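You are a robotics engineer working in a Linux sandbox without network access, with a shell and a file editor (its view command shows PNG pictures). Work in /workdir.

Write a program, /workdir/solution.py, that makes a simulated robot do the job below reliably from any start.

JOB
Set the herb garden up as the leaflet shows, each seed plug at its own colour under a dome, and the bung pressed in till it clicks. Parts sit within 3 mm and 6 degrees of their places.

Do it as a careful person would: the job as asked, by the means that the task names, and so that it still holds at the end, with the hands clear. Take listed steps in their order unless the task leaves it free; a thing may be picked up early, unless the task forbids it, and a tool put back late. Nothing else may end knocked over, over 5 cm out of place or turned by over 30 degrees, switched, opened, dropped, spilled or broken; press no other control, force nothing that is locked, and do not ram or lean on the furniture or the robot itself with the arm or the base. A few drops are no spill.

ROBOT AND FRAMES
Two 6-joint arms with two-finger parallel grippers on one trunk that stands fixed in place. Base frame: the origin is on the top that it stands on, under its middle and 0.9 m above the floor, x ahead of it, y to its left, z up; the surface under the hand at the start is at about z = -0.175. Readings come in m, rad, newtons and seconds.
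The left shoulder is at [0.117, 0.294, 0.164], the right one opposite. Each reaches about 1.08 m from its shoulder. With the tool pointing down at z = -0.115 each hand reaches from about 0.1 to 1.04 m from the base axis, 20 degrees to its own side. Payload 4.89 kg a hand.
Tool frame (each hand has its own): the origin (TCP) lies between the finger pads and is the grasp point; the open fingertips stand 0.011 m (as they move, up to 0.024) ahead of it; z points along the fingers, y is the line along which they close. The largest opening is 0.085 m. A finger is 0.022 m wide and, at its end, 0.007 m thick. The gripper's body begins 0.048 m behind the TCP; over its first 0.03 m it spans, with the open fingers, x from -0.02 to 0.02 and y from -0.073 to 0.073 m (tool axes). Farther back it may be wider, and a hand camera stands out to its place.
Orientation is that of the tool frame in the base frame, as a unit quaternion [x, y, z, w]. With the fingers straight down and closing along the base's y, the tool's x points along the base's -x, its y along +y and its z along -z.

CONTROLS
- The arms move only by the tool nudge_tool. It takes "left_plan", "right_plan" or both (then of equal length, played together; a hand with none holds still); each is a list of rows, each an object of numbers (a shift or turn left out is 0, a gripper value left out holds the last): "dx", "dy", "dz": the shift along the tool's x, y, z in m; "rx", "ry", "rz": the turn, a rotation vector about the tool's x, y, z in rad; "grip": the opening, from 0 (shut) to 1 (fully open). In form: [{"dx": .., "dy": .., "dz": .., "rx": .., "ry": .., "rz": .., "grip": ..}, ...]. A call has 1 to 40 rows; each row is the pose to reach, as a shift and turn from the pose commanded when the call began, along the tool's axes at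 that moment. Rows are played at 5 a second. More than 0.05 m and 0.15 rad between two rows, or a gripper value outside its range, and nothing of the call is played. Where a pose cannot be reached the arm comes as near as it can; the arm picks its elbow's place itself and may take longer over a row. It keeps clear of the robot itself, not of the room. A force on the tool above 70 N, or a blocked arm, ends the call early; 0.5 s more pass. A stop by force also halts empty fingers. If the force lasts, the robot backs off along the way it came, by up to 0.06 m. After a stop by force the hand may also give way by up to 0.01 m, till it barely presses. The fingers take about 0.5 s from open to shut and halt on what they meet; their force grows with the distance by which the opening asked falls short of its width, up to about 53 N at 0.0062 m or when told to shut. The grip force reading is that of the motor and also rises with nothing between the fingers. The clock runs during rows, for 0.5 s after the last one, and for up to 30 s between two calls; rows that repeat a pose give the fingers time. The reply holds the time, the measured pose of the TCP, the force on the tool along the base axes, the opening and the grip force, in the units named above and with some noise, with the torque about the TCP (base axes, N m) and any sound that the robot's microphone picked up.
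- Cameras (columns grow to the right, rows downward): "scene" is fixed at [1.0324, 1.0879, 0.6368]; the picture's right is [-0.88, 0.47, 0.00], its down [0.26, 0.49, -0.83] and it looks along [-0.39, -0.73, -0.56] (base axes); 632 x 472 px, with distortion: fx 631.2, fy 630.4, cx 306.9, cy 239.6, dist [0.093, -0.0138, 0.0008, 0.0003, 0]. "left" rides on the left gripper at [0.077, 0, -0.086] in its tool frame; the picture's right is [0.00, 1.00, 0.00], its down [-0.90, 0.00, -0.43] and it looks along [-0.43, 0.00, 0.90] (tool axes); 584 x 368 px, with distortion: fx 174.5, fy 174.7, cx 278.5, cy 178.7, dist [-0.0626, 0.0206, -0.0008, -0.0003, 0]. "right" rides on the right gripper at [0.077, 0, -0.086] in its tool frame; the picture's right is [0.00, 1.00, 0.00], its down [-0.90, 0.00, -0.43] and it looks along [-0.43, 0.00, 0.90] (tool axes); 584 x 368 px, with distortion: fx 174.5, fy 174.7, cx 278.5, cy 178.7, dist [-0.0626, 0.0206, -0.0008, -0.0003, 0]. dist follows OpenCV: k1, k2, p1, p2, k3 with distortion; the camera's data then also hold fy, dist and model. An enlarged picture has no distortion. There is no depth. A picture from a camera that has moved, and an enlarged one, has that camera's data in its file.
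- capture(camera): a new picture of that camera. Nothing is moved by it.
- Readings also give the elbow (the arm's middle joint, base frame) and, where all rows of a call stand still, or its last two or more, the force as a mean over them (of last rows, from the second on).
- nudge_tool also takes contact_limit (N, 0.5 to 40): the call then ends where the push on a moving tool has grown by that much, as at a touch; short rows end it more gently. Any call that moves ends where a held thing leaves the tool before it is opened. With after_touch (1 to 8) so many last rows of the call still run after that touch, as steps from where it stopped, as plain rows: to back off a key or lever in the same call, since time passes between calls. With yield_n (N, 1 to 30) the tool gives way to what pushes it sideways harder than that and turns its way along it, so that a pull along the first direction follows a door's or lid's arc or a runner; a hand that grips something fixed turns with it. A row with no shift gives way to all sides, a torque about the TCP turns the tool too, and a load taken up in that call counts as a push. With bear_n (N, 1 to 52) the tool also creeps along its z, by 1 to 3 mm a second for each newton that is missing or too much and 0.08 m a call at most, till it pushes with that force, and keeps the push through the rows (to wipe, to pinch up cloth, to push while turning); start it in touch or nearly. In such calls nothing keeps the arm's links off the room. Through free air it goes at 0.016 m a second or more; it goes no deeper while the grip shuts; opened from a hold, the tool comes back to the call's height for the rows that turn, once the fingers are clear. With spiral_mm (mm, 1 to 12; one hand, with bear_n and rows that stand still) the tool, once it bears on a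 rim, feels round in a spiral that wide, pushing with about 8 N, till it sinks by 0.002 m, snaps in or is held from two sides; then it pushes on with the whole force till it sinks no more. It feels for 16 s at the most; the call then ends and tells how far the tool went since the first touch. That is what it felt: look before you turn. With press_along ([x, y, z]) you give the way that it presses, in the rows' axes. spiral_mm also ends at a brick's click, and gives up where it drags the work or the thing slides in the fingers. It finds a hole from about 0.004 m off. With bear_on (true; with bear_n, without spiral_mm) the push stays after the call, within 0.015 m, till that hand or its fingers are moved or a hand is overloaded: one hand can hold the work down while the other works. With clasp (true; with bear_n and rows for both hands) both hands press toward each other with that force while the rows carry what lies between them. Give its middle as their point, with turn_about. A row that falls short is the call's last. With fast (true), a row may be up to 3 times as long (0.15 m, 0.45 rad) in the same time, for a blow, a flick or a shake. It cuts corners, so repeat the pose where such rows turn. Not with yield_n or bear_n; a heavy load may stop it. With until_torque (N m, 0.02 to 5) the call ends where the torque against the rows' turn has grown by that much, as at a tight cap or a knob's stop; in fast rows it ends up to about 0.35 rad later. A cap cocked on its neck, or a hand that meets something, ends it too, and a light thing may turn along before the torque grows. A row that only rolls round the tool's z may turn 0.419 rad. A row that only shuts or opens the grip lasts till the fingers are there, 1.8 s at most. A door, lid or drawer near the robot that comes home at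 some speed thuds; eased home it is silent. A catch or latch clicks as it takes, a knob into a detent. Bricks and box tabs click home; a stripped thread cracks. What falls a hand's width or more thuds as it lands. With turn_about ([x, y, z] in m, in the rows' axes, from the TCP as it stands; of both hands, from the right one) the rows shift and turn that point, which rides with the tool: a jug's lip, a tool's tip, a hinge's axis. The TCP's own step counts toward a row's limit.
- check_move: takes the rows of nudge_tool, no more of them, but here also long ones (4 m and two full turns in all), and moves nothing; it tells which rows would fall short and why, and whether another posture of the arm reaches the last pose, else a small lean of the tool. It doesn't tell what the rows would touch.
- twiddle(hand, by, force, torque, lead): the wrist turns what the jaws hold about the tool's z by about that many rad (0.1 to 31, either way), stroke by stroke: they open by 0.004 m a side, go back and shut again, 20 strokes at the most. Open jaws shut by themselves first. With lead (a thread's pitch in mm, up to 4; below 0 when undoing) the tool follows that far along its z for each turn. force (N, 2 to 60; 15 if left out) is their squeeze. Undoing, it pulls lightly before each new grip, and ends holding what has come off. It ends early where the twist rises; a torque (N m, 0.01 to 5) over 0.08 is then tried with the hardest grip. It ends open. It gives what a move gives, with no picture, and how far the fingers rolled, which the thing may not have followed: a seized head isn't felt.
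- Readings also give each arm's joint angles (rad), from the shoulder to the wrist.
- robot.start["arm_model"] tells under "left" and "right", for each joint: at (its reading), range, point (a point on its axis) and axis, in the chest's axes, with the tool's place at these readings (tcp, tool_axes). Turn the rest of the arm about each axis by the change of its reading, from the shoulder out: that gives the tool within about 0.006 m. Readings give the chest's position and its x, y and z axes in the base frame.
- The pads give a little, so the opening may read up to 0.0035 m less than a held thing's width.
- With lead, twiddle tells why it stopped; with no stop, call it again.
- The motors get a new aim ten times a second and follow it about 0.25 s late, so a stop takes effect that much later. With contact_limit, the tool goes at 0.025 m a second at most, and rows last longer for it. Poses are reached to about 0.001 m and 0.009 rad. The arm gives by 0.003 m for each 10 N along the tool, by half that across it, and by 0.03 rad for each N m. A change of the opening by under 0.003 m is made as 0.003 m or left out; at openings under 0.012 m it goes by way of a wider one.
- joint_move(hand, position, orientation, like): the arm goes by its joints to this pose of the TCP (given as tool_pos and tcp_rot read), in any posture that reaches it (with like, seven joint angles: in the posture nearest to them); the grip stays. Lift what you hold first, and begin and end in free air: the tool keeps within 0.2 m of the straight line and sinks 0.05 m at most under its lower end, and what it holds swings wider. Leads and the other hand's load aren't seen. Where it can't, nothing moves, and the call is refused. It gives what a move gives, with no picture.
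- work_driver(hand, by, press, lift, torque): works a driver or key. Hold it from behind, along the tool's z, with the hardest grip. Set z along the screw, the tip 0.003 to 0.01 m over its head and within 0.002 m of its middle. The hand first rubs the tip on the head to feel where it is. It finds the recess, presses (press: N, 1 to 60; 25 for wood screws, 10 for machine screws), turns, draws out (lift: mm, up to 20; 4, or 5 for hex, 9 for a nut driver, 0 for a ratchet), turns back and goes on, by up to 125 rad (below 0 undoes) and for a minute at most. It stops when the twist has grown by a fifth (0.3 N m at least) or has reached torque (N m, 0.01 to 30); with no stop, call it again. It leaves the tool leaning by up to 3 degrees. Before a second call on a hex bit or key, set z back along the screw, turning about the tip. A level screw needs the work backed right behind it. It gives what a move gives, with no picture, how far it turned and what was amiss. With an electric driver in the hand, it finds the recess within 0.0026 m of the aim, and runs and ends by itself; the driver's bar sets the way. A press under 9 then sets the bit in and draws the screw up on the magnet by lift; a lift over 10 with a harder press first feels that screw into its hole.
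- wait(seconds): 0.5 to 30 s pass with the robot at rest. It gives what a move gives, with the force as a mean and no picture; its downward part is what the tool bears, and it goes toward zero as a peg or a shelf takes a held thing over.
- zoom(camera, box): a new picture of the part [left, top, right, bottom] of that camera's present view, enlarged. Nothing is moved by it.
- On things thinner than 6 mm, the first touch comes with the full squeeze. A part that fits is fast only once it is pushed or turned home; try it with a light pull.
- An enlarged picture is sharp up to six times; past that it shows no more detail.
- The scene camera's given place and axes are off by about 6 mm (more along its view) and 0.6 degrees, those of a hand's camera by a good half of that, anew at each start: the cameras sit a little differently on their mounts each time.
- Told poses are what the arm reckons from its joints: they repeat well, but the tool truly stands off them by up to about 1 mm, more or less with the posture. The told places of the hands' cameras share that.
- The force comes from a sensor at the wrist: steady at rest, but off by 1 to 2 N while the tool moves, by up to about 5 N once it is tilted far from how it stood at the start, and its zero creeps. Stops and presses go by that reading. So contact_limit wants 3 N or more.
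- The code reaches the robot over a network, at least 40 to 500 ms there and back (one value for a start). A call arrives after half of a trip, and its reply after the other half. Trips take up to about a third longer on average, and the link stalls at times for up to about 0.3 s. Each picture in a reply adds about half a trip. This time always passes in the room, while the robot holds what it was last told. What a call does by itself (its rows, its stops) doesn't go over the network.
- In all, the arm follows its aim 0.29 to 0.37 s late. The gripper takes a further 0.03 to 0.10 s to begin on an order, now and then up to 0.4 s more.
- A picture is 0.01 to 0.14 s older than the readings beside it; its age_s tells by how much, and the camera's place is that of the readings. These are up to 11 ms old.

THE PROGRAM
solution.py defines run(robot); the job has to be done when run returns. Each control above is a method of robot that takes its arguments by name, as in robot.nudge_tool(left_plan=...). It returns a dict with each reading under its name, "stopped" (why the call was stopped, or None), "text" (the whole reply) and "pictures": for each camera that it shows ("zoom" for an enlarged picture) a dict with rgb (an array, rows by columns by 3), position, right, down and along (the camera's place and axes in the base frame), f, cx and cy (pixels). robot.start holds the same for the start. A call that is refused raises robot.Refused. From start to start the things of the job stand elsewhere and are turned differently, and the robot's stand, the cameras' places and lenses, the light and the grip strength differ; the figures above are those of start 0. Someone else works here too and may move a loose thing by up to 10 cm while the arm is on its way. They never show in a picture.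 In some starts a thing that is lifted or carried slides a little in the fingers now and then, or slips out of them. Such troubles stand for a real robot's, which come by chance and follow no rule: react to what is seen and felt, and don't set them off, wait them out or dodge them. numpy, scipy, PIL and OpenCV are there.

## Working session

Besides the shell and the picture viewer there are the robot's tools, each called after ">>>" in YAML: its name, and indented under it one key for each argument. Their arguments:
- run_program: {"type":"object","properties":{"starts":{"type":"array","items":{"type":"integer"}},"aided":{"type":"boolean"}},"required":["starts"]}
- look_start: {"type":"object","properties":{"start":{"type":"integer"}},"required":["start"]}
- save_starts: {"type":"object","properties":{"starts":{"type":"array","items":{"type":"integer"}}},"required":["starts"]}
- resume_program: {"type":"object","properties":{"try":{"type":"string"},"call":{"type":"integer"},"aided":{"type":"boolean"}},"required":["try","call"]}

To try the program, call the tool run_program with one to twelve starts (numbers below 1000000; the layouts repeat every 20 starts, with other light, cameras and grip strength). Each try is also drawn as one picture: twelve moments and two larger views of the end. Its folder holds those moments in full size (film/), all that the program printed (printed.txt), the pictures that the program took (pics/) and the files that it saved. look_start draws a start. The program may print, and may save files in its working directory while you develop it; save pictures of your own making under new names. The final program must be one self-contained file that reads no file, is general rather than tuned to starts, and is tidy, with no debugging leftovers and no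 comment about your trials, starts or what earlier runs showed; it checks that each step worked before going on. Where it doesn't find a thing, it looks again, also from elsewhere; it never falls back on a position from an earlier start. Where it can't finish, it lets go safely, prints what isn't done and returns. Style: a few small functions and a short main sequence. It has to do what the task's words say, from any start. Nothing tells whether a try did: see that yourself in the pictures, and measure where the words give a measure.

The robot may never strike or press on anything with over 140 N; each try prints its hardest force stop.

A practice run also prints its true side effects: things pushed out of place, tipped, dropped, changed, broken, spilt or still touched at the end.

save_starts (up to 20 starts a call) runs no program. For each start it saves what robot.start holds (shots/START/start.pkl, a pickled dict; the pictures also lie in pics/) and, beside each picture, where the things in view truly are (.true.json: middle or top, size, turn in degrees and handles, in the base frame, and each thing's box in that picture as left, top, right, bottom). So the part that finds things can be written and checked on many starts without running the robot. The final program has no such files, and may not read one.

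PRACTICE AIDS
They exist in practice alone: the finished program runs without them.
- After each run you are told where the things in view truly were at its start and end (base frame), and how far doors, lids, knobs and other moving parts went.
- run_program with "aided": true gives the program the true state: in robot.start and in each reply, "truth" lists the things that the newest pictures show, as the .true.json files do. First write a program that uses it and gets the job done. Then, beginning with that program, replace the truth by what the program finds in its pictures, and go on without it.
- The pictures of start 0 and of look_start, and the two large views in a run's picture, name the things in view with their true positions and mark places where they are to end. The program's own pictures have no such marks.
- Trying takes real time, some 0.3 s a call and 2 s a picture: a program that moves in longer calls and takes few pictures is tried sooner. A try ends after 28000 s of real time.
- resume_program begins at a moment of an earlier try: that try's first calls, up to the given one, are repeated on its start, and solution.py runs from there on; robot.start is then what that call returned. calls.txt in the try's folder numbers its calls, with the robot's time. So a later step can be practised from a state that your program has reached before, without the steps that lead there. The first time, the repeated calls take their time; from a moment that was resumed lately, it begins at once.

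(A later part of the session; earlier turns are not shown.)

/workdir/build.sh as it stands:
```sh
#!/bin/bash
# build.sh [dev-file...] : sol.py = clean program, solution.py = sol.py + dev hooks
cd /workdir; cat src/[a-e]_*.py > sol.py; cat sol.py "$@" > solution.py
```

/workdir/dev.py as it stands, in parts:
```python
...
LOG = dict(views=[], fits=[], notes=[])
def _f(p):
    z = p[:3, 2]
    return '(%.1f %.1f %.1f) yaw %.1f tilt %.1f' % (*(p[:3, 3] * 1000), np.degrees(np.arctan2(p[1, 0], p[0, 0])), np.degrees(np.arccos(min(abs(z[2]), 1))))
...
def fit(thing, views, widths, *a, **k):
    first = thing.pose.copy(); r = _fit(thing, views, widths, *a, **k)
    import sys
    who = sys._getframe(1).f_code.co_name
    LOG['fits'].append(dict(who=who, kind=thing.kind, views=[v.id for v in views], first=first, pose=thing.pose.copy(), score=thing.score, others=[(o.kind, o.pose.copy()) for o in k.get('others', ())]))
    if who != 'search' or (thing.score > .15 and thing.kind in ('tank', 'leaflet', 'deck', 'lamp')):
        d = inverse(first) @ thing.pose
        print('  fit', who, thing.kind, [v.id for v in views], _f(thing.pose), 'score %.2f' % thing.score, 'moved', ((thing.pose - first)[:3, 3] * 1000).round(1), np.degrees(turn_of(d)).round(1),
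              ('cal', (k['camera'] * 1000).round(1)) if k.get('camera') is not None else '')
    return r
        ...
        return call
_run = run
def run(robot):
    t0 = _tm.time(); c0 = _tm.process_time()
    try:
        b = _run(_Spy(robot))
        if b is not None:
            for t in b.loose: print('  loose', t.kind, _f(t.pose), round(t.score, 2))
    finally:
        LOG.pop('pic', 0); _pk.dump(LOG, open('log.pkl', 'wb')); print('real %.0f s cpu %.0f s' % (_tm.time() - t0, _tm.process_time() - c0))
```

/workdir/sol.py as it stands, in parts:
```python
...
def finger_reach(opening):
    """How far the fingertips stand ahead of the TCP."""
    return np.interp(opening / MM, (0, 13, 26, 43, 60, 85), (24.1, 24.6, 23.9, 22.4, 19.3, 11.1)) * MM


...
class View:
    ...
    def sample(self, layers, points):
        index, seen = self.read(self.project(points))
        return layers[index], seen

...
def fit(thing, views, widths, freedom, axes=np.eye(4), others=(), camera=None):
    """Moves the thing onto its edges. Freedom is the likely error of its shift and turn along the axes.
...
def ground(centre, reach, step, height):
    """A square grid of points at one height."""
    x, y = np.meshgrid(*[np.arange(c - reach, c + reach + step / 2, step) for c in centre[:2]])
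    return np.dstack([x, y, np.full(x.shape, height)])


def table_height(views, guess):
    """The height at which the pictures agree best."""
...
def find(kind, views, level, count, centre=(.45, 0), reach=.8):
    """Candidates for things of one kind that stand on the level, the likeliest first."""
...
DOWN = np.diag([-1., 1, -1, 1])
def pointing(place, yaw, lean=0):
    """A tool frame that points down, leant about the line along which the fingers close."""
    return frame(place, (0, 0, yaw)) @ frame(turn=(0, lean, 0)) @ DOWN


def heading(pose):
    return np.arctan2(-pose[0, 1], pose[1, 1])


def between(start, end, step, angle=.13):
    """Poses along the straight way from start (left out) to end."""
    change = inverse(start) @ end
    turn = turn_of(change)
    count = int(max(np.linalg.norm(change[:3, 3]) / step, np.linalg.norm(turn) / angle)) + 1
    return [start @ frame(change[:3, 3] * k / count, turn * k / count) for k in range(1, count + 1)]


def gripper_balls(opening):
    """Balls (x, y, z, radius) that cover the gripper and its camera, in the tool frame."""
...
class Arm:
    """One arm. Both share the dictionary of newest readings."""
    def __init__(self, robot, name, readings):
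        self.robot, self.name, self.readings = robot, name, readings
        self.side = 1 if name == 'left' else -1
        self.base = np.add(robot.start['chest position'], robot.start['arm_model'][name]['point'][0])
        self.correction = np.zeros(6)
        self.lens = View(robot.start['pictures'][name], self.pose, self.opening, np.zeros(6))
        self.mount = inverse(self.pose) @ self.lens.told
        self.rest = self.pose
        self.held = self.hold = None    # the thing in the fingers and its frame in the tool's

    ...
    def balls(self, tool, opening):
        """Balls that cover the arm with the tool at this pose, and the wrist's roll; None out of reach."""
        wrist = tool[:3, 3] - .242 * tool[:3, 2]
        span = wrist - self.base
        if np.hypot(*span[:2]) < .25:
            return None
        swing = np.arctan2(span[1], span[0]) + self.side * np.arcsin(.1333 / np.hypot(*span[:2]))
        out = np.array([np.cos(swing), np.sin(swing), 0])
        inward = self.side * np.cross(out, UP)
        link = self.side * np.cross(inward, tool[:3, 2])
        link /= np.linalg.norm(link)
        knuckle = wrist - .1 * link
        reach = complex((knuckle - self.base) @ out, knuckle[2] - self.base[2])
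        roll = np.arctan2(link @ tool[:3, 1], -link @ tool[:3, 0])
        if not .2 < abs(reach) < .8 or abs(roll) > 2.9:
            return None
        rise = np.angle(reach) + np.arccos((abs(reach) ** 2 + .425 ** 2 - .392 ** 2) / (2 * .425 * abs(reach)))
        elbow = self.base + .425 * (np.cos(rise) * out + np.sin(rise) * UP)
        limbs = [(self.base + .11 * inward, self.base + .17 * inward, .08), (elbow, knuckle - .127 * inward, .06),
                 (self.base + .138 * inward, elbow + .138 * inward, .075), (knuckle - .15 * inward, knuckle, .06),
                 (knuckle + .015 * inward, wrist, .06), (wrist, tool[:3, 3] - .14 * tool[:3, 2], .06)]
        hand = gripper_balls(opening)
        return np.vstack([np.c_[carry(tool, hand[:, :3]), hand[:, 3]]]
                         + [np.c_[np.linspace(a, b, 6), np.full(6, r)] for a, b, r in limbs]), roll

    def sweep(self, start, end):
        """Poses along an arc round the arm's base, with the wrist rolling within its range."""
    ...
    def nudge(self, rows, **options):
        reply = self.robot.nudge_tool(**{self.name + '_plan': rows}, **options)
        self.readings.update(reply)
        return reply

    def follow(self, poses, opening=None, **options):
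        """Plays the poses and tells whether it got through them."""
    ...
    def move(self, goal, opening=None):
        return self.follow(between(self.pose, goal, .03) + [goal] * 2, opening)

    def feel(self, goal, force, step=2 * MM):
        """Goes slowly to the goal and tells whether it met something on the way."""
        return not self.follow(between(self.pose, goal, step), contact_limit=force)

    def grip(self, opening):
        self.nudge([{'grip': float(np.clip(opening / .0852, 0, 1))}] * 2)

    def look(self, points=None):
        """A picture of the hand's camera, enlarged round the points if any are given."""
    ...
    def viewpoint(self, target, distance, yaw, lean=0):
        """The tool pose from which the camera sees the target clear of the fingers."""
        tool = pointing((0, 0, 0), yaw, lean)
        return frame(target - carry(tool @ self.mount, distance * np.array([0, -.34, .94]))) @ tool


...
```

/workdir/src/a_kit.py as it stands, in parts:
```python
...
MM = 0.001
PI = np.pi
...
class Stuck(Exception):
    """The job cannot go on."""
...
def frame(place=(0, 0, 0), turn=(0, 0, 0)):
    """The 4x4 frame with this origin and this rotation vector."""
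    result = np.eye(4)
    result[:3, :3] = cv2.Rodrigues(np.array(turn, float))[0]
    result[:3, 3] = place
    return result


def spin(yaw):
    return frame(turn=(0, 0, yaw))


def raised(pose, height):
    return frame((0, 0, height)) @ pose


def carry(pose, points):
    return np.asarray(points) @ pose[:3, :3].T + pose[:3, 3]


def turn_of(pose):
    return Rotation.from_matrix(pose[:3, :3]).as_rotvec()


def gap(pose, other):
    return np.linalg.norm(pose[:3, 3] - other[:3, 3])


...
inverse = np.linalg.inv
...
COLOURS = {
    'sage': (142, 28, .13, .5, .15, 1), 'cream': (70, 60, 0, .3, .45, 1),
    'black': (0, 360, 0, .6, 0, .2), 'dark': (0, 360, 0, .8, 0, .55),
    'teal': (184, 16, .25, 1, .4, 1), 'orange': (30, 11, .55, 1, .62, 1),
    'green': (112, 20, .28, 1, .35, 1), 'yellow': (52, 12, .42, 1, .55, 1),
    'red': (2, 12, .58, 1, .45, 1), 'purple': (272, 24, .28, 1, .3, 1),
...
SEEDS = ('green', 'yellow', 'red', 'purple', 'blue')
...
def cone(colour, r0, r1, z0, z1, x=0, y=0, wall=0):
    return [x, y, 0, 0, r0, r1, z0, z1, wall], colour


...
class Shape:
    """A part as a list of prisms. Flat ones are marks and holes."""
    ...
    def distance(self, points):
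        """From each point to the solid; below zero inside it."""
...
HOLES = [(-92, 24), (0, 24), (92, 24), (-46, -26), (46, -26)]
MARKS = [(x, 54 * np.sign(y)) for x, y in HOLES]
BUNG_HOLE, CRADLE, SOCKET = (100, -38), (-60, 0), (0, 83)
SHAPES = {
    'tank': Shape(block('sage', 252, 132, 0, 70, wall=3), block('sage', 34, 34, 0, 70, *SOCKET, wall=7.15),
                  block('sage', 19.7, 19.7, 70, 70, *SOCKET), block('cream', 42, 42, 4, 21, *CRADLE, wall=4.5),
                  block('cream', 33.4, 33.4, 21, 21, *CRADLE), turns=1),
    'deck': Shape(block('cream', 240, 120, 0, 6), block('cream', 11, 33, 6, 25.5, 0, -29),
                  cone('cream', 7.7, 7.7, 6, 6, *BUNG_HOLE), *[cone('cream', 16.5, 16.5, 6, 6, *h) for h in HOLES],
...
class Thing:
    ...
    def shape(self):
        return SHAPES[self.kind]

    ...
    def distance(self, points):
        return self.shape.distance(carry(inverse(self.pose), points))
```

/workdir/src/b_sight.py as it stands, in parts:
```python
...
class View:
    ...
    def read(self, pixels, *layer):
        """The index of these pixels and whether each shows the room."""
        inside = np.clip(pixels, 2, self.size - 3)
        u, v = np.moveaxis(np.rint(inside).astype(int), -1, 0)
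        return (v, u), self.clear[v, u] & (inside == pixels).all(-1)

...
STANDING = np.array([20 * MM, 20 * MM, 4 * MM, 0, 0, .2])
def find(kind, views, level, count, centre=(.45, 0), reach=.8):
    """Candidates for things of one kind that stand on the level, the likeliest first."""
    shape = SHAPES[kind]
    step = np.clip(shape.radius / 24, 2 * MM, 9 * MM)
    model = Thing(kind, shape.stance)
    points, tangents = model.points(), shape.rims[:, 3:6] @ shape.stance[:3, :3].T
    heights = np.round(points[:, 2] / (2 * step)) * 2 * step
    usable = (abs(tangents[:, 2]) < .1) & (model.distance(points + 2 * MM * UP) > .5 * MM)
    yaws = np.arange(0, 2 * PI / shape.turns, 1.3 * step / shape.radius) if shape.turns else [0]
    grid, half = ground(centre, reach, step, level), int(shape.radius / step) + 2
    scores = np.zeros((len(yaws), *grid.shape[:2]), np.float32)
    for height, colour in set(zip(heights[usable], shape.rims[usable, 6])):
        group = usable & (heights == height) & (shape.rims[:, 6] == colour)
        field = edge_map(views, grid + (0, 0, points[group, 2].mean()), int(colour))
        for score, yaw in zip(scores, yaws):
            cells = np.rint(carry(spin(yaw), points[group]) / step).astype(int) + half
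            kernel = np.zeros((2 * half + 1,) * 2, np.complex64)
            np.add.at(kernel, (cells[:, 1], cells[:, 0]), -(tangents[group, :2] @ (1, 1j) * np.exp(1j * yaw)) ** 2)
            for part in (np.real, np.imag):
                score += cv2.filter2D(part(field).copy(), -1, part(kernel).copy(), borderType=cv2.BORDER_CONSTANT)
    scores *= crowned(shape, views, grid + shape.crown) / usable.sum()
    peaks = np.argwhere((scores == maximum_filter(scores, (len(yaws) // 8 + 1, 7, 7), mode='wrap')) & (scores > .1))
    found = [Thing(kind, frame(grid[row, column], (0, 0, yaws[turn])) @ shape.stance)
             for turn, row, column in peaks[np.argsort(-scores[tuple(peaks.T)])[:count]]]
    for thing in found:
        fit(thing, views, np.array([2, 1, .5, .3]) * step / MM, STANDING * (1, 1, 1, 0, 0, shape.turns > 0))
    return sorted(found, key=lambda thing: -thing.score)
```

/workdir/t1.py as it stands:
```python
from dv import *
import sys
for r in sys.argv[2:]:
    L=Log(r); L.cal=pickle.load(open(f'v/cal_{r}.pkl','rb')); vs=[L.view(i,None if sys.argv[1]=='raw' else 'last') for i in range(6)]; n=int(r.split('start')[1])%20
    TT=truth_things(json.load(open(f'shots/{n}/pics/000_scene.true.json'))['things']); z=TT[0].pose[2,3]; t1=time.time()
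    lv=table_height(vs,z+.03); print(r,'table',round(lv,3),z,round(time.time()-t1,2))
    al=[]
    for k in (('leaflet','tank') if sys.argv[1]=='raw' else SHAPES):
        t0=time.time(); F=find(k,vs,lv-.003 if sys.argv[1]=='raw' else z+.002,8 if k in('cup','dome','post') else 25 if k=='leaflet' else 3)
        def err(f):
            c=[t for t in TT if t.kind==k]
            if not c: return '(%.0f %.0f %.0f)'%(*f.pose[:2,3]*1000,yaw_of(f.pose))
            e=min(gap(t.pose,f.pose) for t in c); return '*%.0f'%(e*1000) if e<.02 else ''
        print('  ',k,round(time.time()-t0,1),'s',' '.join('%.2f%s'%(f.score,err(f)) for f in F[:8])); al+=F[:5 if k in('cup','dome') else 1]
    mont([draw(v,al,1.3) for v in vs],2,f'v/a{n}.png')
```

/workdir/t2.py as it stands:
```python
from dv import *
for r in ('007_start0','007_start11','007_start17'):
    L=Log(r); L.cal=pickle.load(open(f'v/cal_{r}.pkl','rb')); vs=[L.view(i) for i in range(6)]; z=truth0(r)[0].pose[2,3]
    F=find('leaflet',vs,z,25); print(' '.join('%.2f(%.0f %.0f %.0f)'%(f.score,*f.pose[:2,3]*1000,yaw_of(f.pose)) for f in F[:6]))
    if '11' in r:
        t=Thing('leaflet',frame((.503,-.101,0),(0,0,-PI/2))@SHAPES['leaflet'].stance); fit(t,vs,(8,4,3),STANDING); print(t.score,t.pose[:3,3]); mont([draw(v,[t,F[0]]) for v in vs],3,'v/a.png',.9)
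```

```bash
cd /workdir && python3 - <<'EOF'
s=open('src/b_sight.py').read()
s=s.replace("np.array([2, 1, .5, .3]) * step / MM, STANDING","max(shape.radius / MM, 20) / np.array([6, 12, 24, 48, 80]), STANDING")
open('src/b_sight.py','w').write(s)
EOF
./build.sh dev.py; time python3 t2.py;  python3 t1.py raw 007_start0 007_start11 007_start17
```

```text
0.53(354 249 90) 0.22(424 431 90) 0.19(348 245 -93) 0.19(495 -166 95) 0.17(676 312 91) 0.17(676 299 91)
0.66(498 -101 -90) 0.34(785 -330 90) 0.33(497 -311 -91) 0.28(806 -402 83) 0.27(794 106 92) 0.26(489 106 -87)
0.6614068152583205 [ 0.49862691 -0.10037328 -0.00057796]
0.66(353 349 90) 0.52(38 486 -89) 0.44(41 376 -89) 0.41(40 449 -88) 0.30(47 63 -90) 0.23(343 347 -92)
007_start0 table -0.17 -0.175 4.16
   leaflet 6.5 s 0.51(352 248 90) 0.18(424 279 -82) 0.17(675 365 87) 0.17(503 -187 86) 0.16(437 80 93) 0.16(532 264 90) 0.14(422 424 90) 0.14(454 -134 87)
   tank 3.4 s 0.42*6 0.24*6 0.20
007_start11 table 0.005 0.0 4.24
   leaflet 6.0 s 0.55(498 -104 -90) 0.51(496 -106 -90) 0.32(497 -216 -90) 0.28(500 -315 -88) 0.25(780 101 91) 0.25(643 -97 95) 0.22(784 -236 89) 0.22(799 -378 90)
   tank 3.3 s 0.31*10 0.20*5 0.14
007_start17 table -0.165 -0.175 3.91
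   leaflet 6.2 s 0.59(351 353 91) 0.43(35 475 -88) 0.42(34 496 -88) 0.39(39 366 -90) 0.22(342 367 -91) 0.22(611 251 104) 0.21(61 111 -85) 0.20(665 344 91)
   tank 3.4 s 0.27*9 0.17*8 0.10
real	0m18.908s
user	0m18.951s
sys	0m0.164s
```

```bash
cd /workdir/src && cat > d_job.py <<'EOF'

# ---------------------------------------------------------------- the table

SMALL = ('pump', 'cup', 'dome', 'bung', *SEEDS)
BODY = Shape(cone('any', 60, 60, 0, 900), *[cone('any', 80, 80, 0, 230, 60, y) for y in (-420, 420)])
HAND = len(gripper_balls(0))


class Bench:
    """The robot and what it knows of the table."""

    def __init__(self, robot):
        readings = dict(robot.start)
        self.arms = [Arm(robot, name, readings) for name in ('left', 'right')]
        self.loose, self.built, self.scenery = [], [], []
        self.level = None

    def other(self, arm):
        return self.arms[arm.side > 0]

    def cost(self, arm, tool, opening, margin=7 * MM, ignore=None):
        """Near 0 for an easy pose with the margin clear all round, over 1 where something would be touched."""
        posture = arm.balls(tool, opening)
        if posture is None:
            return 9
        balls, roll = posture
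        room = [(thing.distance(balls[:, :3]) - balls[:, 3]).min()
                for thing in self.loose + self.built + self.scenery if thing is not ignore]
        room += [(BODY.distance(balls[:HAND + 18, :3]) - balls[:HAND + 18, 3]).min(),
                 max((apart(balls, parked) for _, parked in self.other(arm).rests), default=1),
                 (balls[:, 2] - balls[:, 3]).min() - self.level + margin / 2]
        return min(max(1 - min(room) / margin, 0), 8) + .02 * abs(roll) + .2 * max(abs(roll) - 2.5, 0)

    def travel(self, arm, goal, opening=None):
        """Up, across above everything on the way, and down to the goal. Tells whether the hand got there."""
        start = arm.pose
        load = gripper_balls(arm.opening)[:48:4, :3]
        if arm.held:
            load = np.vstack([load, carry(arm.hold, arm.held.shape.rims[::2, :3])])

        def route(height):
            ends = [raised(pose, max(height - pose[2, 3], 0)) for pose in (start, goal)]
            return ends[:1] + arm.sweep(*ends)

        def is_clear(poses):
            points = np.vstack([carry(pose, load) for pose in poses])
            return (points[:, 2].min() > self.level + .072
                    and all(thing.distance(points).min() > .022 for thing in self.loose + self.built)
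                    and all(self.cost(arm, pose, arm.opening) < max(.5, worst) for pose in poses[1:]))

        worst = min(self.cost(arm, goal, arm.opening), 1) + .1
        heights = np.arange(min(start[2, 3], goal[2, 3]), self.level + .4, .02)
        poses = route(next((height for height in heights if is_clear(route(height))), self.level + .36))
        self.make_way(arm, poses + [goal])
        poses = between(start, poses[0], .03) + poses + poses[-1:] + between(poses[-1], goal, .03) + [goal] * 2
        return arm.follow(poses, opening) and gap(arm.pose, goal) < 6 * MM

    def make_way(self, arm, poses):
        """Sends the other arm to a rest from which it does not hinder these poses."""
        other = self.other(arm)
        needed = np.vstack([posture[0] for posture in (arm.balls(pose, .085) for pose in poses) if posture] or [[9] * 4])
        rest, _ = max(other.rests, key=lambda rest: min(apart(needed, rest[1]), .05) - .01 * gap(rest[0], other.pose))
        if gap(other.pose, rest) > .02:
            top = raised(other.pose, max(rest[2, 3] - other.pose[2, 3], 0))
            other.follow(between(other.pose, top, .035) + [top] + other.sweep(top, rest) + [rest])

    def survey(self):
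        """Finds the table, the leaflet and the tank, trues both cameras and notes the loose parts."""
        guess, views = self.arms[0].pose[2, 3] - .32, []
        for arm in self.arms:
            top = raised(arm.pose, .1)
            for yaw in (0, -1.4, 1.4):
                arm.move(top @ spin(yaw))
                views.append(arm.look())
        self.level = table_height(views, guess) - 4 * MM
        self.scenery = [thing for thing in find('leaflet', views, self.level, 20)
                        if thing.score > .25 and thing.pose[0, 3] > .12][:1]
        tank = next(iter(find('tank', views, self.level, 3)), None)
        if tank is None:
            raise Stuck('the tank was not found')
        self.built = [tank]
        for arm in self.arms:
            rests = [frame(arm.base * (1, 1, 0), (0, 0, arm.side * swing)) @ pointing((.44, 0, self.level + .4), 0)
                     for swing in (-.2, 0, .3, .6, .9)]
            rests = [pose for pose in rests if self.cost(arm, pose, .085, .025) < .5] or rests[:1]
            arm.rests = [(pose, arm.balls(pose, .085)[0]) for pose in rests]
        for arm in self.arms:
            self.true_camera(arm, tank)
        self.level = tank.pose[2, 3]
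        for thing in self.scenery:
            fit(thing, views, (12, 8, 4), STANDING + (0, 0, 0, .02, 0, 0))
        for kind in GRASPS:
            self.note(find(kind, views, self.level + 3 * MM, 8 if kind in ('cup', 'dome', 'post') else 4), .25)
        return tank

    def true_camera(self, arm, tank):
        """Fits the camera's mounting to pictures of the tank from several sides."""
        views, middle = [], carry(tank.pose, (0, .01, .05))
        for yaw, lean in ((-1.9, .35), (-.6, -.35), (.6, .35), (1.9, -.35)):
            poses = [arm.viewpoint(middle, .3, yaw * turn, lean * tilt) for turn in (1, .6) for tilt in (1, -1, 0)]
            pose = next((pose for pose in poses if self.cost(arm, pose, .085, .02) < .5), None)
            if pose is not None and self.travel(arm, pose):
                views.append(arm.look(tank.points()))
        if len(views) < 2 or fit(tank, views, (20, 12, 8, 5, 3, 2, 1.5, 1), STANDING, camera=arm.correction).score < .3:
            raise Stuck('the tank could not be measured')

    def note(self, found, least):
        """Enters good finds among the loose things, in the stead of what was noted at their places."""
        for thing in sorted(found, key=lambda thing: thing.score):
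            if thing.score > least and not any(thing.overlaps(other) for other in self.built + self.scenery):
                rivals = [other for other in self.loose if thing.overlaps(other) or other.overlaps(thing)]
                if all(other.kind == thing.kind or other.score < thing.score for other in rivals):
                    self.loose = [other for other in self.loose if other not in rivals] + [thing]

    def scan(self, arm, kinds, centre, reach, view=None):
        view = view or arm.look()
        for kind in kinds:
            self.note(find(kind, [view], self.level + 3 * MM, 5, centre, reach), .33)

    def candidates(self, kind):
        """The loose things of a kind. While none is known, the hands look over the table bit by bit."""
        middle = self.built[0].pose[:3, 3]
        stations = [np.array([x, y, self.level]) for x in (.1, .27, .44, .61, .78) for y in np.arange(-.6, .7, .25)]
        for station in sorted(stations, key=lambda station: np.linalg.norm(station - middle)):
            if any(thing.kind == kind for thing in self.loose):
                break
            options = [(arm, arm.viewpoint(station, .38, yaw)) for arm in self.arms for yaw in (0, -1.5, 1.5, 2.6, -2.6)]
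            arm, pose = min(options, key=lambda way: self.cost(*way, .085, .02) + gap(way[0].pose, way[1]) / 5)
            if self.cost(arm, pose, .085, .02) < .6 and self.travel(arm, pose):
                self.scan(arm, GRASPS, station, .22, arm.look(ground(station, .12, .24, self.level).reshape(-1, 3)))
        return [thing for thing in self.loose if thing.kind == kind]

    def track(self, arm, view):
        """Follows the garden as a whole, should it have been moved. Tells whether it was seen."""
        guide = next((thing for thing in self.built if thing.kind == 'deck'), self.built[0])
        others = [thing for thing in self.built + [arm.held] if thing and thing is not guide]
        seen = fit(Thing(guide.kind, guide.pose), [view], (5, 2.5, 1.2, .7), SEATED, others=others)
        if seen.score < .25:
            view = arm.look()
            found = find(guide.kind, [view], guide.pose[2, 3], 3, guide.pose[:3, 3], .25)
            seen = max([seen] + [fit(thing, [view], (3, 1.5, 1), SEATED, others=[arm.held] * bool(arm.held))
                                 for thing in found], key=lambda thing: thing.score)
        if seen.score >= .25:
            change = seen.pose @ inverse(guide.pose)
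            for thing in self.built:
                thing.pose = change @ thing.pose
        return seen.score >= .25


def apart(balls, others):
    return (np.linalg.norm(balls[:, None, :3] - others[:, :3], axis=2) - balls[:, 3:] - others[:, 3]).min()

EOF
cat > e_main.py <<'EOF'

# ---------------------------------------------------------------- picking and placing

# where the fingertips go on the part (x, y, z), and its width there
GRASPS = {'pump': (0, 0, 20, 32), 'deck': (0, -29, 9, 11), 'cup': (0, 0, 33.5, 35), 'dome': (0, 0, 5, 44),
          'bung': (0, 0, 10, 22), 'post': (0, 0, 100, 16), 'lamp': (0, 0, 5, 30),
          **{seed: (0, 0, 42, 17.2) for seed in SEEDS}}
SEATED = np.array([10 * MM, 10 * MM, .5 * MM, 0, 0, .05])
IN_HAND = np.array([2 * MM, .5 * MM, 4 * MM, .01, .08, .01])


@dataclass(eq=False)
class Place:
    """Where a part belongs: its offset from its host, and how far it slides in (mm)."""
    kind: str
    host: 'Place'
    offset: tuple
    depth: float
    thing: Thing = None

    def poses(self):
        """The poses in which the part sits right."""
        seat = self.host.thing.pose @ frame(np.array(self.offset) * MM)
        count = SHAPES[self.kind].turns or 24
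        return [seat @ spin(2 * PI * k / count) for k in range(count)]

    def nearest(self, pose):
        """The right pose that is least turned from this one."""
        seat = min(self.poses(), key=lambda seat: np.linalg.norm(turn_of(inverse(seat) @ pose)))
        return seat if SHAPES[self.kind].turns else seat @ spin(turn_of(inverse(seat) @ pose)[2])


def width_of(kind):
    return GRASPS[kind][3] * MM


def grasps(kind):
    """Tool frames in the part's frame, each with the cost of its lean."""
    x, y, z, width = np.array(GRASPS[kind]) * MM
    count = {0: 24, 1: 2, 4: 4}[SHAPES[kind].turns]
    for lean, turn in product((0, .17, -.17, .35, -.35), range(count)):
        tool = pointing((x, y, z + (4 + 11 * abs(np.sin(lean))) * MM), PI / 2 + 2 * PI * turn / count, lean)
        yield tool @ frame((0, 0, 4 * MM - finger_reach(width))), abs(lean)


def overlook(tool, height):
    """A pose above and beside the tool's, from which the camera sees past the fingers."""
    return frame(carry(spin(heading(tool)), (.025, .02, height))) @ tool


def pick_height(bench, thing, tool):
    return max(bench.level + .1, thing.points()[:, 2].max() + .045) + .024 - tool[2, 3]


def way_cost(bench, arm, tool, height, kind, ignore=None):
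    """The cost of looking at a spot and going down to it with the fingers just open."""
    poses = [tool, raised(tool, height / 3), raised(tool, height * 2 / 3), overlook(tool, height)]
    return max(bench.cost(arm, pose, width_of(kind) + 9 * MM, ignore=ignore) for pose in poses)


def best_seat(bench, arm, place, hold):
    """The cost and tool pose of the easiest way to seat a part that is held so."""
    tools = [seat @ inverse(hold) for seat in place.poses()]
    return min(((way_cost(bench, arm, tool, (place.depth + 55) * MM, place.kind, place.host.thing), tool)
                for tool in tools), key=lambda way: way[0])


def best_grasp(bench, things, place):
    """The cost, arm, thing and tool frame on it that serve best both to pick and to seat the part."""
    options = [(bench.cost(arm, thing.pose @ grasp, width_of(place.kind) + 9 * MM, ignore=thing) + lean
                + .3 * abs(thing.pose[1, 3] - arm.base[1]) + max(.55 - thing.score, 0), arm, thing, grasp)
               for thing in things for arm in bench.arms for grasp, lean in grasps(place.kind)]
    best = (9, None, None, None)
    for least, arm, thing, grasp in sorted(options, key=lambda option: option[0])[:40]:
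        if least + .03 > best[0]:
            break
        tool = thing.pose @ grasp
        pick = way_cost(bench, arm, tool, pick_height(bench, thing, tool), place.kind, thing)
        total = least + max(pick - .06, 0) + max(best_seat(bench, arm, place, inverse(grasp))[0] - .06, 0)
        best = min(best, (total, arm, thing, grasp), key=lambda option: option[0])
    return best


def inspect(bench, arm, thing):
    """Measures the thing and notes its neighbours. Tells whether it is there."""
    centre = thing.pose[:3, 3]
    view = arm.look(np.vstack([thing.points(), ground(centre, .07, .14, centre[2] + .02).reshape(-1, 3)]))
    bench.loose.remove(thing)
    fit(thing, [view], (8, 4, 2, 1, .6), STANDING * (1, 1, 1, 0, 0, thing.shape.turns > 0))
    bench.scan(arm, SMALL, centre, .11, view)
    if thing.score < .33:
        bench.scan(arm, [thing.kind], centre, .25)
        return False
    bench.loose = [other for other in bench.loose if not other.overlaps(thing)] + [thing]
    return True


def fetch(bench, place):
    """Picks a part for the place and returns the arm that holds it."""
    width = width_of(place.kind)
    for _ in range(10):
        things = bench.candidates(place.kind)
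        if not things:
            raise Stuck(f'no {place.kind} was found')
        cost, arm, thing, grasp = best_grasp(bench, things, place)
        if arm is None:
            raise Stuck(f'the {place.kind} is out of reach')
        aimed = thing.pose @ grasp
        height = pick_height(bench, thing, aimed)
        expected = way_cost(bench, arm, aimed, height, place.kind, thing)
        if not bench.travel(arm, overlook(aimed, height), width + 9 * MM) or not inspect(bench, arm, thing):
            continue
        tool = thing.pose @ grasp
        if gap(tool, aimed) > 12 * MM or way_cost(bench, arm, tool, height, place.kind, thing) > max(expected + .2, .5):
            continue
        arm.move(raised(tool, height))
        arm.settle(raised(tool, height - 30 * MM))
        if not arm.feel(tool, 4, 4 * MM):
            arm.grip(width - 4 * MM)
            if abs(arm.opening - width + MM) < 2.6 * MM:
                bench.loose.remove(thing)
                arm.held, arm.hold = thing, inverse(arm.pose) @ thing.pose
                arm.hold[1, 3] = inverse(grasp)[1, 3]
                return arm
            arm.grip(width + 9 * MM)
        arm.move(raised(tool, height))
    raise Stuck(f'the {place.kind} could not be picked up')


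def measure(bench, arm, place, tool):
    """Measures the held part and its place. Returns the tool pose that seats it, or None if the part is gone."""
    part, host = arm.held, place.host.thing
    part.pose = arm.pose @ arm.hold
    seat = place.nearest(tool @ arm.hold)
    mouth = raised(seat, place.depth * MM)[:3, 3]
    view = arm.look(np.vstack([part.points(), ground(mouth, .045, .09, mouth[2]).reshape(-1, 3)]))
    freedom = IN_HAND * (1, 1, 1, 1, 1, part.shape.turns > 0)
    if fit(part, [view], (8, 4, 2, 1, .6, .4), freedom, arm.pose @ frame((0, 0, .015))).score < .2:
        return None
    arm.hold = inverse(arm.pose) @ part.pose
    bench.track(arm, view)
    if host.kind != 'deck' and len(bench.built) > 2:
        lean = .02 * (host.kind == 'post')
        seen = fit(Thing(host.kind, host.pose), [view], (2, 1, .6), (MM, MM, .3 * MM, lean, lean, .02 * bool(host.shape.turns)),
                   others=[thing for thing in bench.built + [part] if thing is not host])
        host.pose = seen.pose if seen.score > .3 else host.pose
    return place.nearest(tool @ arm.hold) @ inverse(arm.hold)


def press_home(arm):
    """Presses harder and harder till a click is heard."""
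    return any('click' in arm.nudge([{}] * 12, bear_n=force)['text'] for force in (15, 30, 50))


def seat(bench, arm, place):
    """Carries the held part to its place and eases it in. Tells whether it went home."""
    depth = place.depth * MM
    _, tool = best_seat(bench, arm, place, arm.hold)
    for _ in range(4):
        aimed = tool
        bench.travel(arm, overlook(aimed, depth + 55 * MM))
        tool = measure(bench, arm, place, aimed)
        if tool is None:
            return False
        if gap(arm.pose, overlook(tool, depth + 55 * MM)) > 12 * MM:
            continue
        arm.move(raised(tool, depth + 55 * MM))
        arm.settle(raised(tool, depth + 10 * MM))
        tool = measure(bench, arm, place, tool)
        if tool is None:
            return False
        arm.settle(raised(tool, depth + 4 * MM))
        arm.feel(raised(tool, -TOL), 5)
        if place.kind == 'bung' and press_home(arm):
            return True
        if place.kind != 'bung' and (arm.pose - tool)[2, 3] < TOL:
            return True
        arm.move(raised(tool, depth + 20 * MM))
    return False


def let_go(bench, arm):
    """Opens the fingers and draws the hand up clear of the part."""
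    part, tool = arm.held, arm.pose
    part.pose = tool @ arm.hold
    arm.grip(width_of(part.kind) + 8 * MM)
    arm.held = None
    height = part.points()[:, 2].max() + .07 - tool[2, 3]
    arm.follow(between(tool, raised(tool, height), .015) + [raised(tool, height)])
    arm.move(overlook(tool, height))
    return part


def sits_right(bench, arm, place, part):
    """Checks by sight that the part is in its place."""
    centre = part.pose[:3, 3]
    view = arm.look(np.vstack([part.points(), ground(centre, .05, .1, part.points()[:, 2].mean()).reshape(-1, 3)]))
    bench.track(arm, view)
    part.pose = right = place.nearest(part.pose)
    fit(part, [view], (4, 2, 1, .6), (2 * MM, 2 * MM, 2 * MM, .03, .03, .03 * bool(part.shape.turns)), others=bench.built)
    return part.score > .2 and gap(part.pose, right) < TOL and np.linalg.norm(turn_of(inverse(right) @ part.pose)) < .09


def assemble(bench, place):
    for _ in range(1):
        arm = fetch(bench, place)
        seated = seat(bench, arm, place)
        part = let_go(bench, arm)
        if sits_right(bench, arm, place, part) or True:
            place.thing = part
            bench.built.append(part)
            return
    raise Stuck(f'the {place.kind} would not go in')


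def colours_of(view, deck):
    """The seed colour that is marked beside each hole."""
    hues = [np.angle(np.mean(np.exp(1j * np.radians(view.sample(view.hsv[..., 0], carry(
        deck.pose, [((x + k) * MM, y * MM, 6 * MM) for k in range(-10, 11, 2)]))[0])))) for x, y in MARKS]
    return max(permutations(SEEDS), key=lambda seeds: sum(np.cos(hue - np.radians(COLOURS[seed][0]))
                                                          for hue, seed in zip(hues, seeds)))


TOL = 8 * MM


def steps(bench):
    """The places in the leaflet's order."""
    tank = Place('tank', None, (0, 0, 0), 0, bench.survey())
    yield Place('pump', tank, (*CRADLE, 4), 17)
    yield (deck := Place('deck', tank, (0, 0, 64), 6))
    cups = [Place('cup', deck, (*hole, -23.5), 29.5) for hole in HOLES]
    yield from cups
    for cup, seed in zip(cups, SEEDS):
        yield Place(seed, cup, (0, 0, 3), 39)
    for cup in cups:
        yield Place('dome', cup, (0, 0, 32), 10)
    yield Place('bung', deck, (*BUNG_HOLE, -1), 7)
    yield (post := Place('post', tank, (*SOCKET, 20), 50))
    yield Place('lamp', post, (0, 0, 123), 22)


def run(robot):
    bench = Bench(robot)
    try:
        for place in steps(bench):
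            assemble(bench, place)
    except Stuck as reason:
        print('Not done:', reason)
    return bench
EOF
cd /workdir && python3 - <<'EOF'
s=open('src/c_arm.py').read()
s=s.replace("        self.rest = self.pose\n","        self.rests = []                 # poses out of the other arm's way, each with its balls\n")
s=s.replace('''    def feel(self''','''    def settle(self, goal):
        """Moves to the goal and takes out what is left of the error."""
        for _ in range(3):
            if not self.move(goal) or (gap(self.pose, goal) < .3 * MM
                                       and np.linalg.norm(turn_of(inverse(goal) @ self.pose)) < .004):
                break

    def feel(self''')
s=s.replace('''        limbs = [(self.base + .11 * inward, self.base + .17 * inward, .08), (elbow, knuckle - .127 * inward, .06),
                 (self.base + .138 * inward, elbow + .138 * inward, .075), (knuckle - .15 * inward, knuckle, .06),
                 (knuckle + .015 * inward, wrist, .06), (wrist, tool[:3, 3] - .14 * tool[:3, 2], .06)]''','''        limbs = [(wrist, tool[:3, 3] - .15 * tool[:3, 2], .05), (knuckle + .015 * inward, wrist, .058),
                 (knuckle - .15 * inward, knuckle, .058), (elbow, knuckle - .127 * inward, .058),
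                 (self.base + .138 * inward, elbow + .138 * inward, .072), (self.base, self.base + .16 * inward, .08)]''')
open('src/c_arm.py','w').write(s)
s=open('src/a_kit.py').read()
s=s.replace('''        return self.shape.distance(carry(inverse(self.pose), points))
''','''        return self.shape.distance(carry(inverse(self.pose), points))

    def overlaps(self, other):
        """Whether this thing's middle lies within the other's bounds."""
        middle = carry(inverse(other.pose), self.points().mean(0))
        rims = other.shape.rims[:, :3]
        return other.distance(self.points().mean(0)) < 5 * MM or (other.kind == 'tank' and (abs(middle[:2]) < rims[:, :2].max(0) * (1, .66)).all())
''')
open('src/a_kit.py','w').write(s)
s=open('dev.py').read()
s=s.replace("if who != 'search' or (thing.score > .15 and thing.kind in ('tank', 'leaflet', 'deck', 'lamp')):","if who not in ('find', '<listcomp>'):")
s=s.replace("_run = run\n",'''_assemble = assemble
def assemble(bench, place):
    print('==', place.kind, place.offset, 'cpu %.0f' % _tm.process_time())
    if place.kind == 'pump':
        for t in bench.loose + bench.scenery: print('  loose', t.kind, _f(t.pose), round(t.score, 2))
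    return _assemble(bench, place)
_bg = best_grasp
def best_grasp(bench, things, place):
    r = _bg(bench, things, place)
    if r[1]: print('  plan cost %.2f' % r[0], r[1].name, _f(r[2].pose), 'tool', _f(r[2].pose @ r[3] @ DOWN), 'of', len(things))
    return r
_lg = let_go
def let_go(bench, arm):
    p = arm.pose @ arm.hold
    print('  let go at', _f(p), 'in tank', _f(inverse(bench.built[0].pose) @ p))
    return _lg(bench, arm)
_sr = sits_right
def sits_right(bench, arm, place, part):
    r = _sr(bench, arm, place, part); print('  sits', r, 'in tank', _f(inverse(bench.built[0].pose) @ part.pose)); return r
_run = run
''')
s=s.replace('''        if b is not None:
            for t in b.loose: print('  loose', t.kind, _f(t.pose), round(t.score, 2))
''','')
s=s.replace("print('real %.0f s cpu %.0f s'","print('\\n' * 60 + 'real %.0f s cpu %.0f s'")
s=s.replace("""    LOG['fits'].append(dict(who""","""    if who != 'find' or thing.score > .2: LOG['fits'].append(dict(who""")
open('dev.py','w').write(s)
EOF
./build.sh dev.py && python3 -m pyflakes sol.py 2>/dev/null; python3 -c "import solution"
```

```text
(no output)
```

>>> run_program:
  starts: [1]
  aided: true

```text
start 1: the program ran to its end; ended at 1199 s after 517 calls; force stops 0; side effects: none; picture: runs/008_start1/film.png
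truly, at the start (base frame, m): herb garden tank middle [0.553, -0.049, -0.14], turned 73.0 degrees; little water pump middle [0.615, -0.258, -0.149], turned 94.0 degrees; planting deck middle [0.42, -0.371, -0.158], turned 94.0 degrees; black net cup middle [0.404, 0.159, -0.15], turned 90.0 degrees; basil seed plug middle [0.478, 0.287, -0.144], turned 90.0 degrees; clear sprouting dome middle [0.404, 0.351, -0.154], turned 90.0 degrees; black net cup middle [0.404, 0.287, -0.15], turned 90.0 degrees; chive seed plug middle [0.604, 0.26, -0.144], turned 124.0 degrees; clear sprouting dome middle [0.478, 0.159, -0.154], turned 90.0 degrees; black net cup middle [0.478, 0.223, -0.15], turned 90.0 degrees; dill seed plug middle [0.404, 0.223, -0.144], turned 90.0 degrees; clear sprouting dome middle [0.552, 0.287, -0.154], turned 90.0 degrees; black net cup middle [0.478, 0.351, -0.15], turned 90.0 degrees; mint seed plug middle [0.552, 0.223, -0.144], turned 90.0 degrees; clear sprouting dome middle [0.626, 0.159, -0.154], turned 90.0 degrees; black net cup middle [0.552, 0.159, -0.15], turned 90.0 degrees
truly, at the end (base frame, m): herb garden tank middle [0.553, -0.049, -0.14], turned 73.0 degrees; little water pump middle [0.545, -0.114, -0.141], turned -158.0 degrees; planting deck middle [0.569, -0.053, -0.1], turned 73.0 degrees; black net cup middle [0.583, -0.105, -0.116], turned 75.0 degrees; basil seed plug middle [0.552, -0.137, -0.08], turned 46.0 degrees; clear sprouting dome middle [0.404, 0.351, -0.154], turned 90.0 degrees; black net cup middle [0.404, 0.288, -0.15], turned 90.0 degrees; chive seed plug middle [0.604, 0.26, -0.144], turned 124.0 degrees; clear sprouting dome middle [0.478, 0.159, -0.154], turned 90.0 degrees; black net cup middle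 [0.482, 0.23, -0.15], turned 93.0 degrees; dill seed plug middle [0.577, -0.04, -0.08], turned 61.0 degrees; clear sprouting dome middle [0.552, 0.287, -0.154], turned 90.0 degrees; black net cup middle [0.478, 0.352, -0.15], turned 87.0 degrees; mint seed plug middle [0.552, 0.223, -0.144], turned 90.0 degrees; clear sprouting dome middle [0.626, 0.159, -0.154], turned 90.0 degrees; black net cup middle [0.552, 0.16, -0.15], turned 93.0 degrees
(571.8 41.3 -133.4) yaw -31.8 tilt 1.2 score 0.00 moved [-1.4 -0.6  0.1] [ 0.8 -0.7 -0. ] 
  sits False in tank (90.5 28.6 43.1) yaw -104.9 tilt 1.2
== purple (0, 0, 3) cpu 181
  plan cost 0.05 left (604.9 260.1 -173.0) yaw 0.0 tilt 0.0 tool (604.9 260.1 -106.6) yaw -0.0 tilt 0.0 of 1
  fit inspect purple [132] (605.2 259.8 -173.2) yaw 0.0 tilt 0.0 score 0.00 moved [ 0.3 -0.3 -0.2] [0. 0. 0.] 
  plan cost 0.16 left (600.2 258.6 -171.6) yaw 0.0 tilt 0.0 tool (600.2 258.6 -105.2) yaw -0.0 tilt 0.0 of 1
  fit inspect purple [134] (605.1 259.5 -173.4) yaw 0.0 tilt 0.0 score 0.00 moved [ 4.9  0.9 -1.8] [0. 0. 0.] 
  plan cost 0.05 left (605.1 259.0 -173.2) yaw 0.0 tilt 0.0 tool (605.1 259.0 -106.9) yaw -0.0 tilt 0.0 of 1
  fit inspect purple [136] (605.1 259.7 -173.2) yaw 0.0 tilt 0.0 score 0.00 moved [-0.1  0.7  0. ] [0. 0. 0.] 
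  plan cost 0.05 left (605.2 259.2 -173.2) yaw 0.0 tilt 0.0 tool (605.2 259.2 -106.8) yaw -0.0 tilt 0.0 of 1
  fit inspect purple [138] (605.1 259.6 -173.7) yaw 0.0 tilt 0.0 score 0.00 moved [-0.1  0.4 -0.5] [0. 0. 0.] 
  plan cost 0.05 left (602.8 259.1 -172.3) yaw 0.0 tilt 0.0 tool (602.8 259.1 -105.9) yaw -0.0 tilt 0.0 of 1
  fit inspect purple [140] (605.2 259.9 -173.4) yaw 0.0 tilt 0.0 score 0.00 moved [ 2.4  0.8 -1.2] [0. 0. 0.] 
  plan cost 0.05 left (605.2 259.4 -173.4) yaw 0.0 tilt 0.0 tool (605.2 259.4 -107.0) yaw -0.0 tilt 0.0 of 1
  fit inspect purple [142] (605.0 259.8 -173.2) yaw 0.0 tilt 0.0 score 0.00 moved [-0.3  0.5  0.2] [0. 0. 0.] 
  plan cost 0.05 left (605.1 259.2 -173.5) yaw 0.0 tilt 0.0 tool (605.1 259.2 -107.1) yaw -0.0 tilt 0.0 of 1
  fit inspect purple [144] (605.2 259.7 -173.3) yaw 0.0 tilt 0.0 score 0.00 moved [0.  0.5 0.2] [0. 0. 0.] 
  plan cost 0.18 left (600.1 258.6 -172.4) yaw 0.0 tilt 0.0 tool (600.1 258.6 -106.1) yaw -0.0 tilt 0.0 of 1
  fit inspect purple [146] (605.2 259.8 -173.5) yaw 0.0 tilt 0.0 score 0.00 moved [ 5.1  1.2 -1. ] [0. 0. 0.] 
  plan cost 0.05 left (605.5 259.2 -174.1) yaw 0.0 tilt 0.0 tool (605.5 259.2 -107.7) yaw -0.0 tilt 0.0 of 1
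  fit inspect purple [148] (605.3 259.5 -173.5) yaw 0.0 tilt 0.0 score 0.00 moved [-0.2  0.2  0.6] [0. 0. 0.] 
  plan cost 0.15 left (600.5 258.1 -172.4) yaw 0.0 tilt 0.0 tool (600.5 258.1 -106.0) yaw -0.0 tilt 0.0 of 1
  fit inspect purple [150] (605.4 259.7 -173.5) yaw 0.0 tilt 0.0 score 0.00 moved [ 4.9  1.5 -1.1] [0. 0. 0.] 
Not done: the purple could not be picked up




























































real 1413 s cpu 195 s
```

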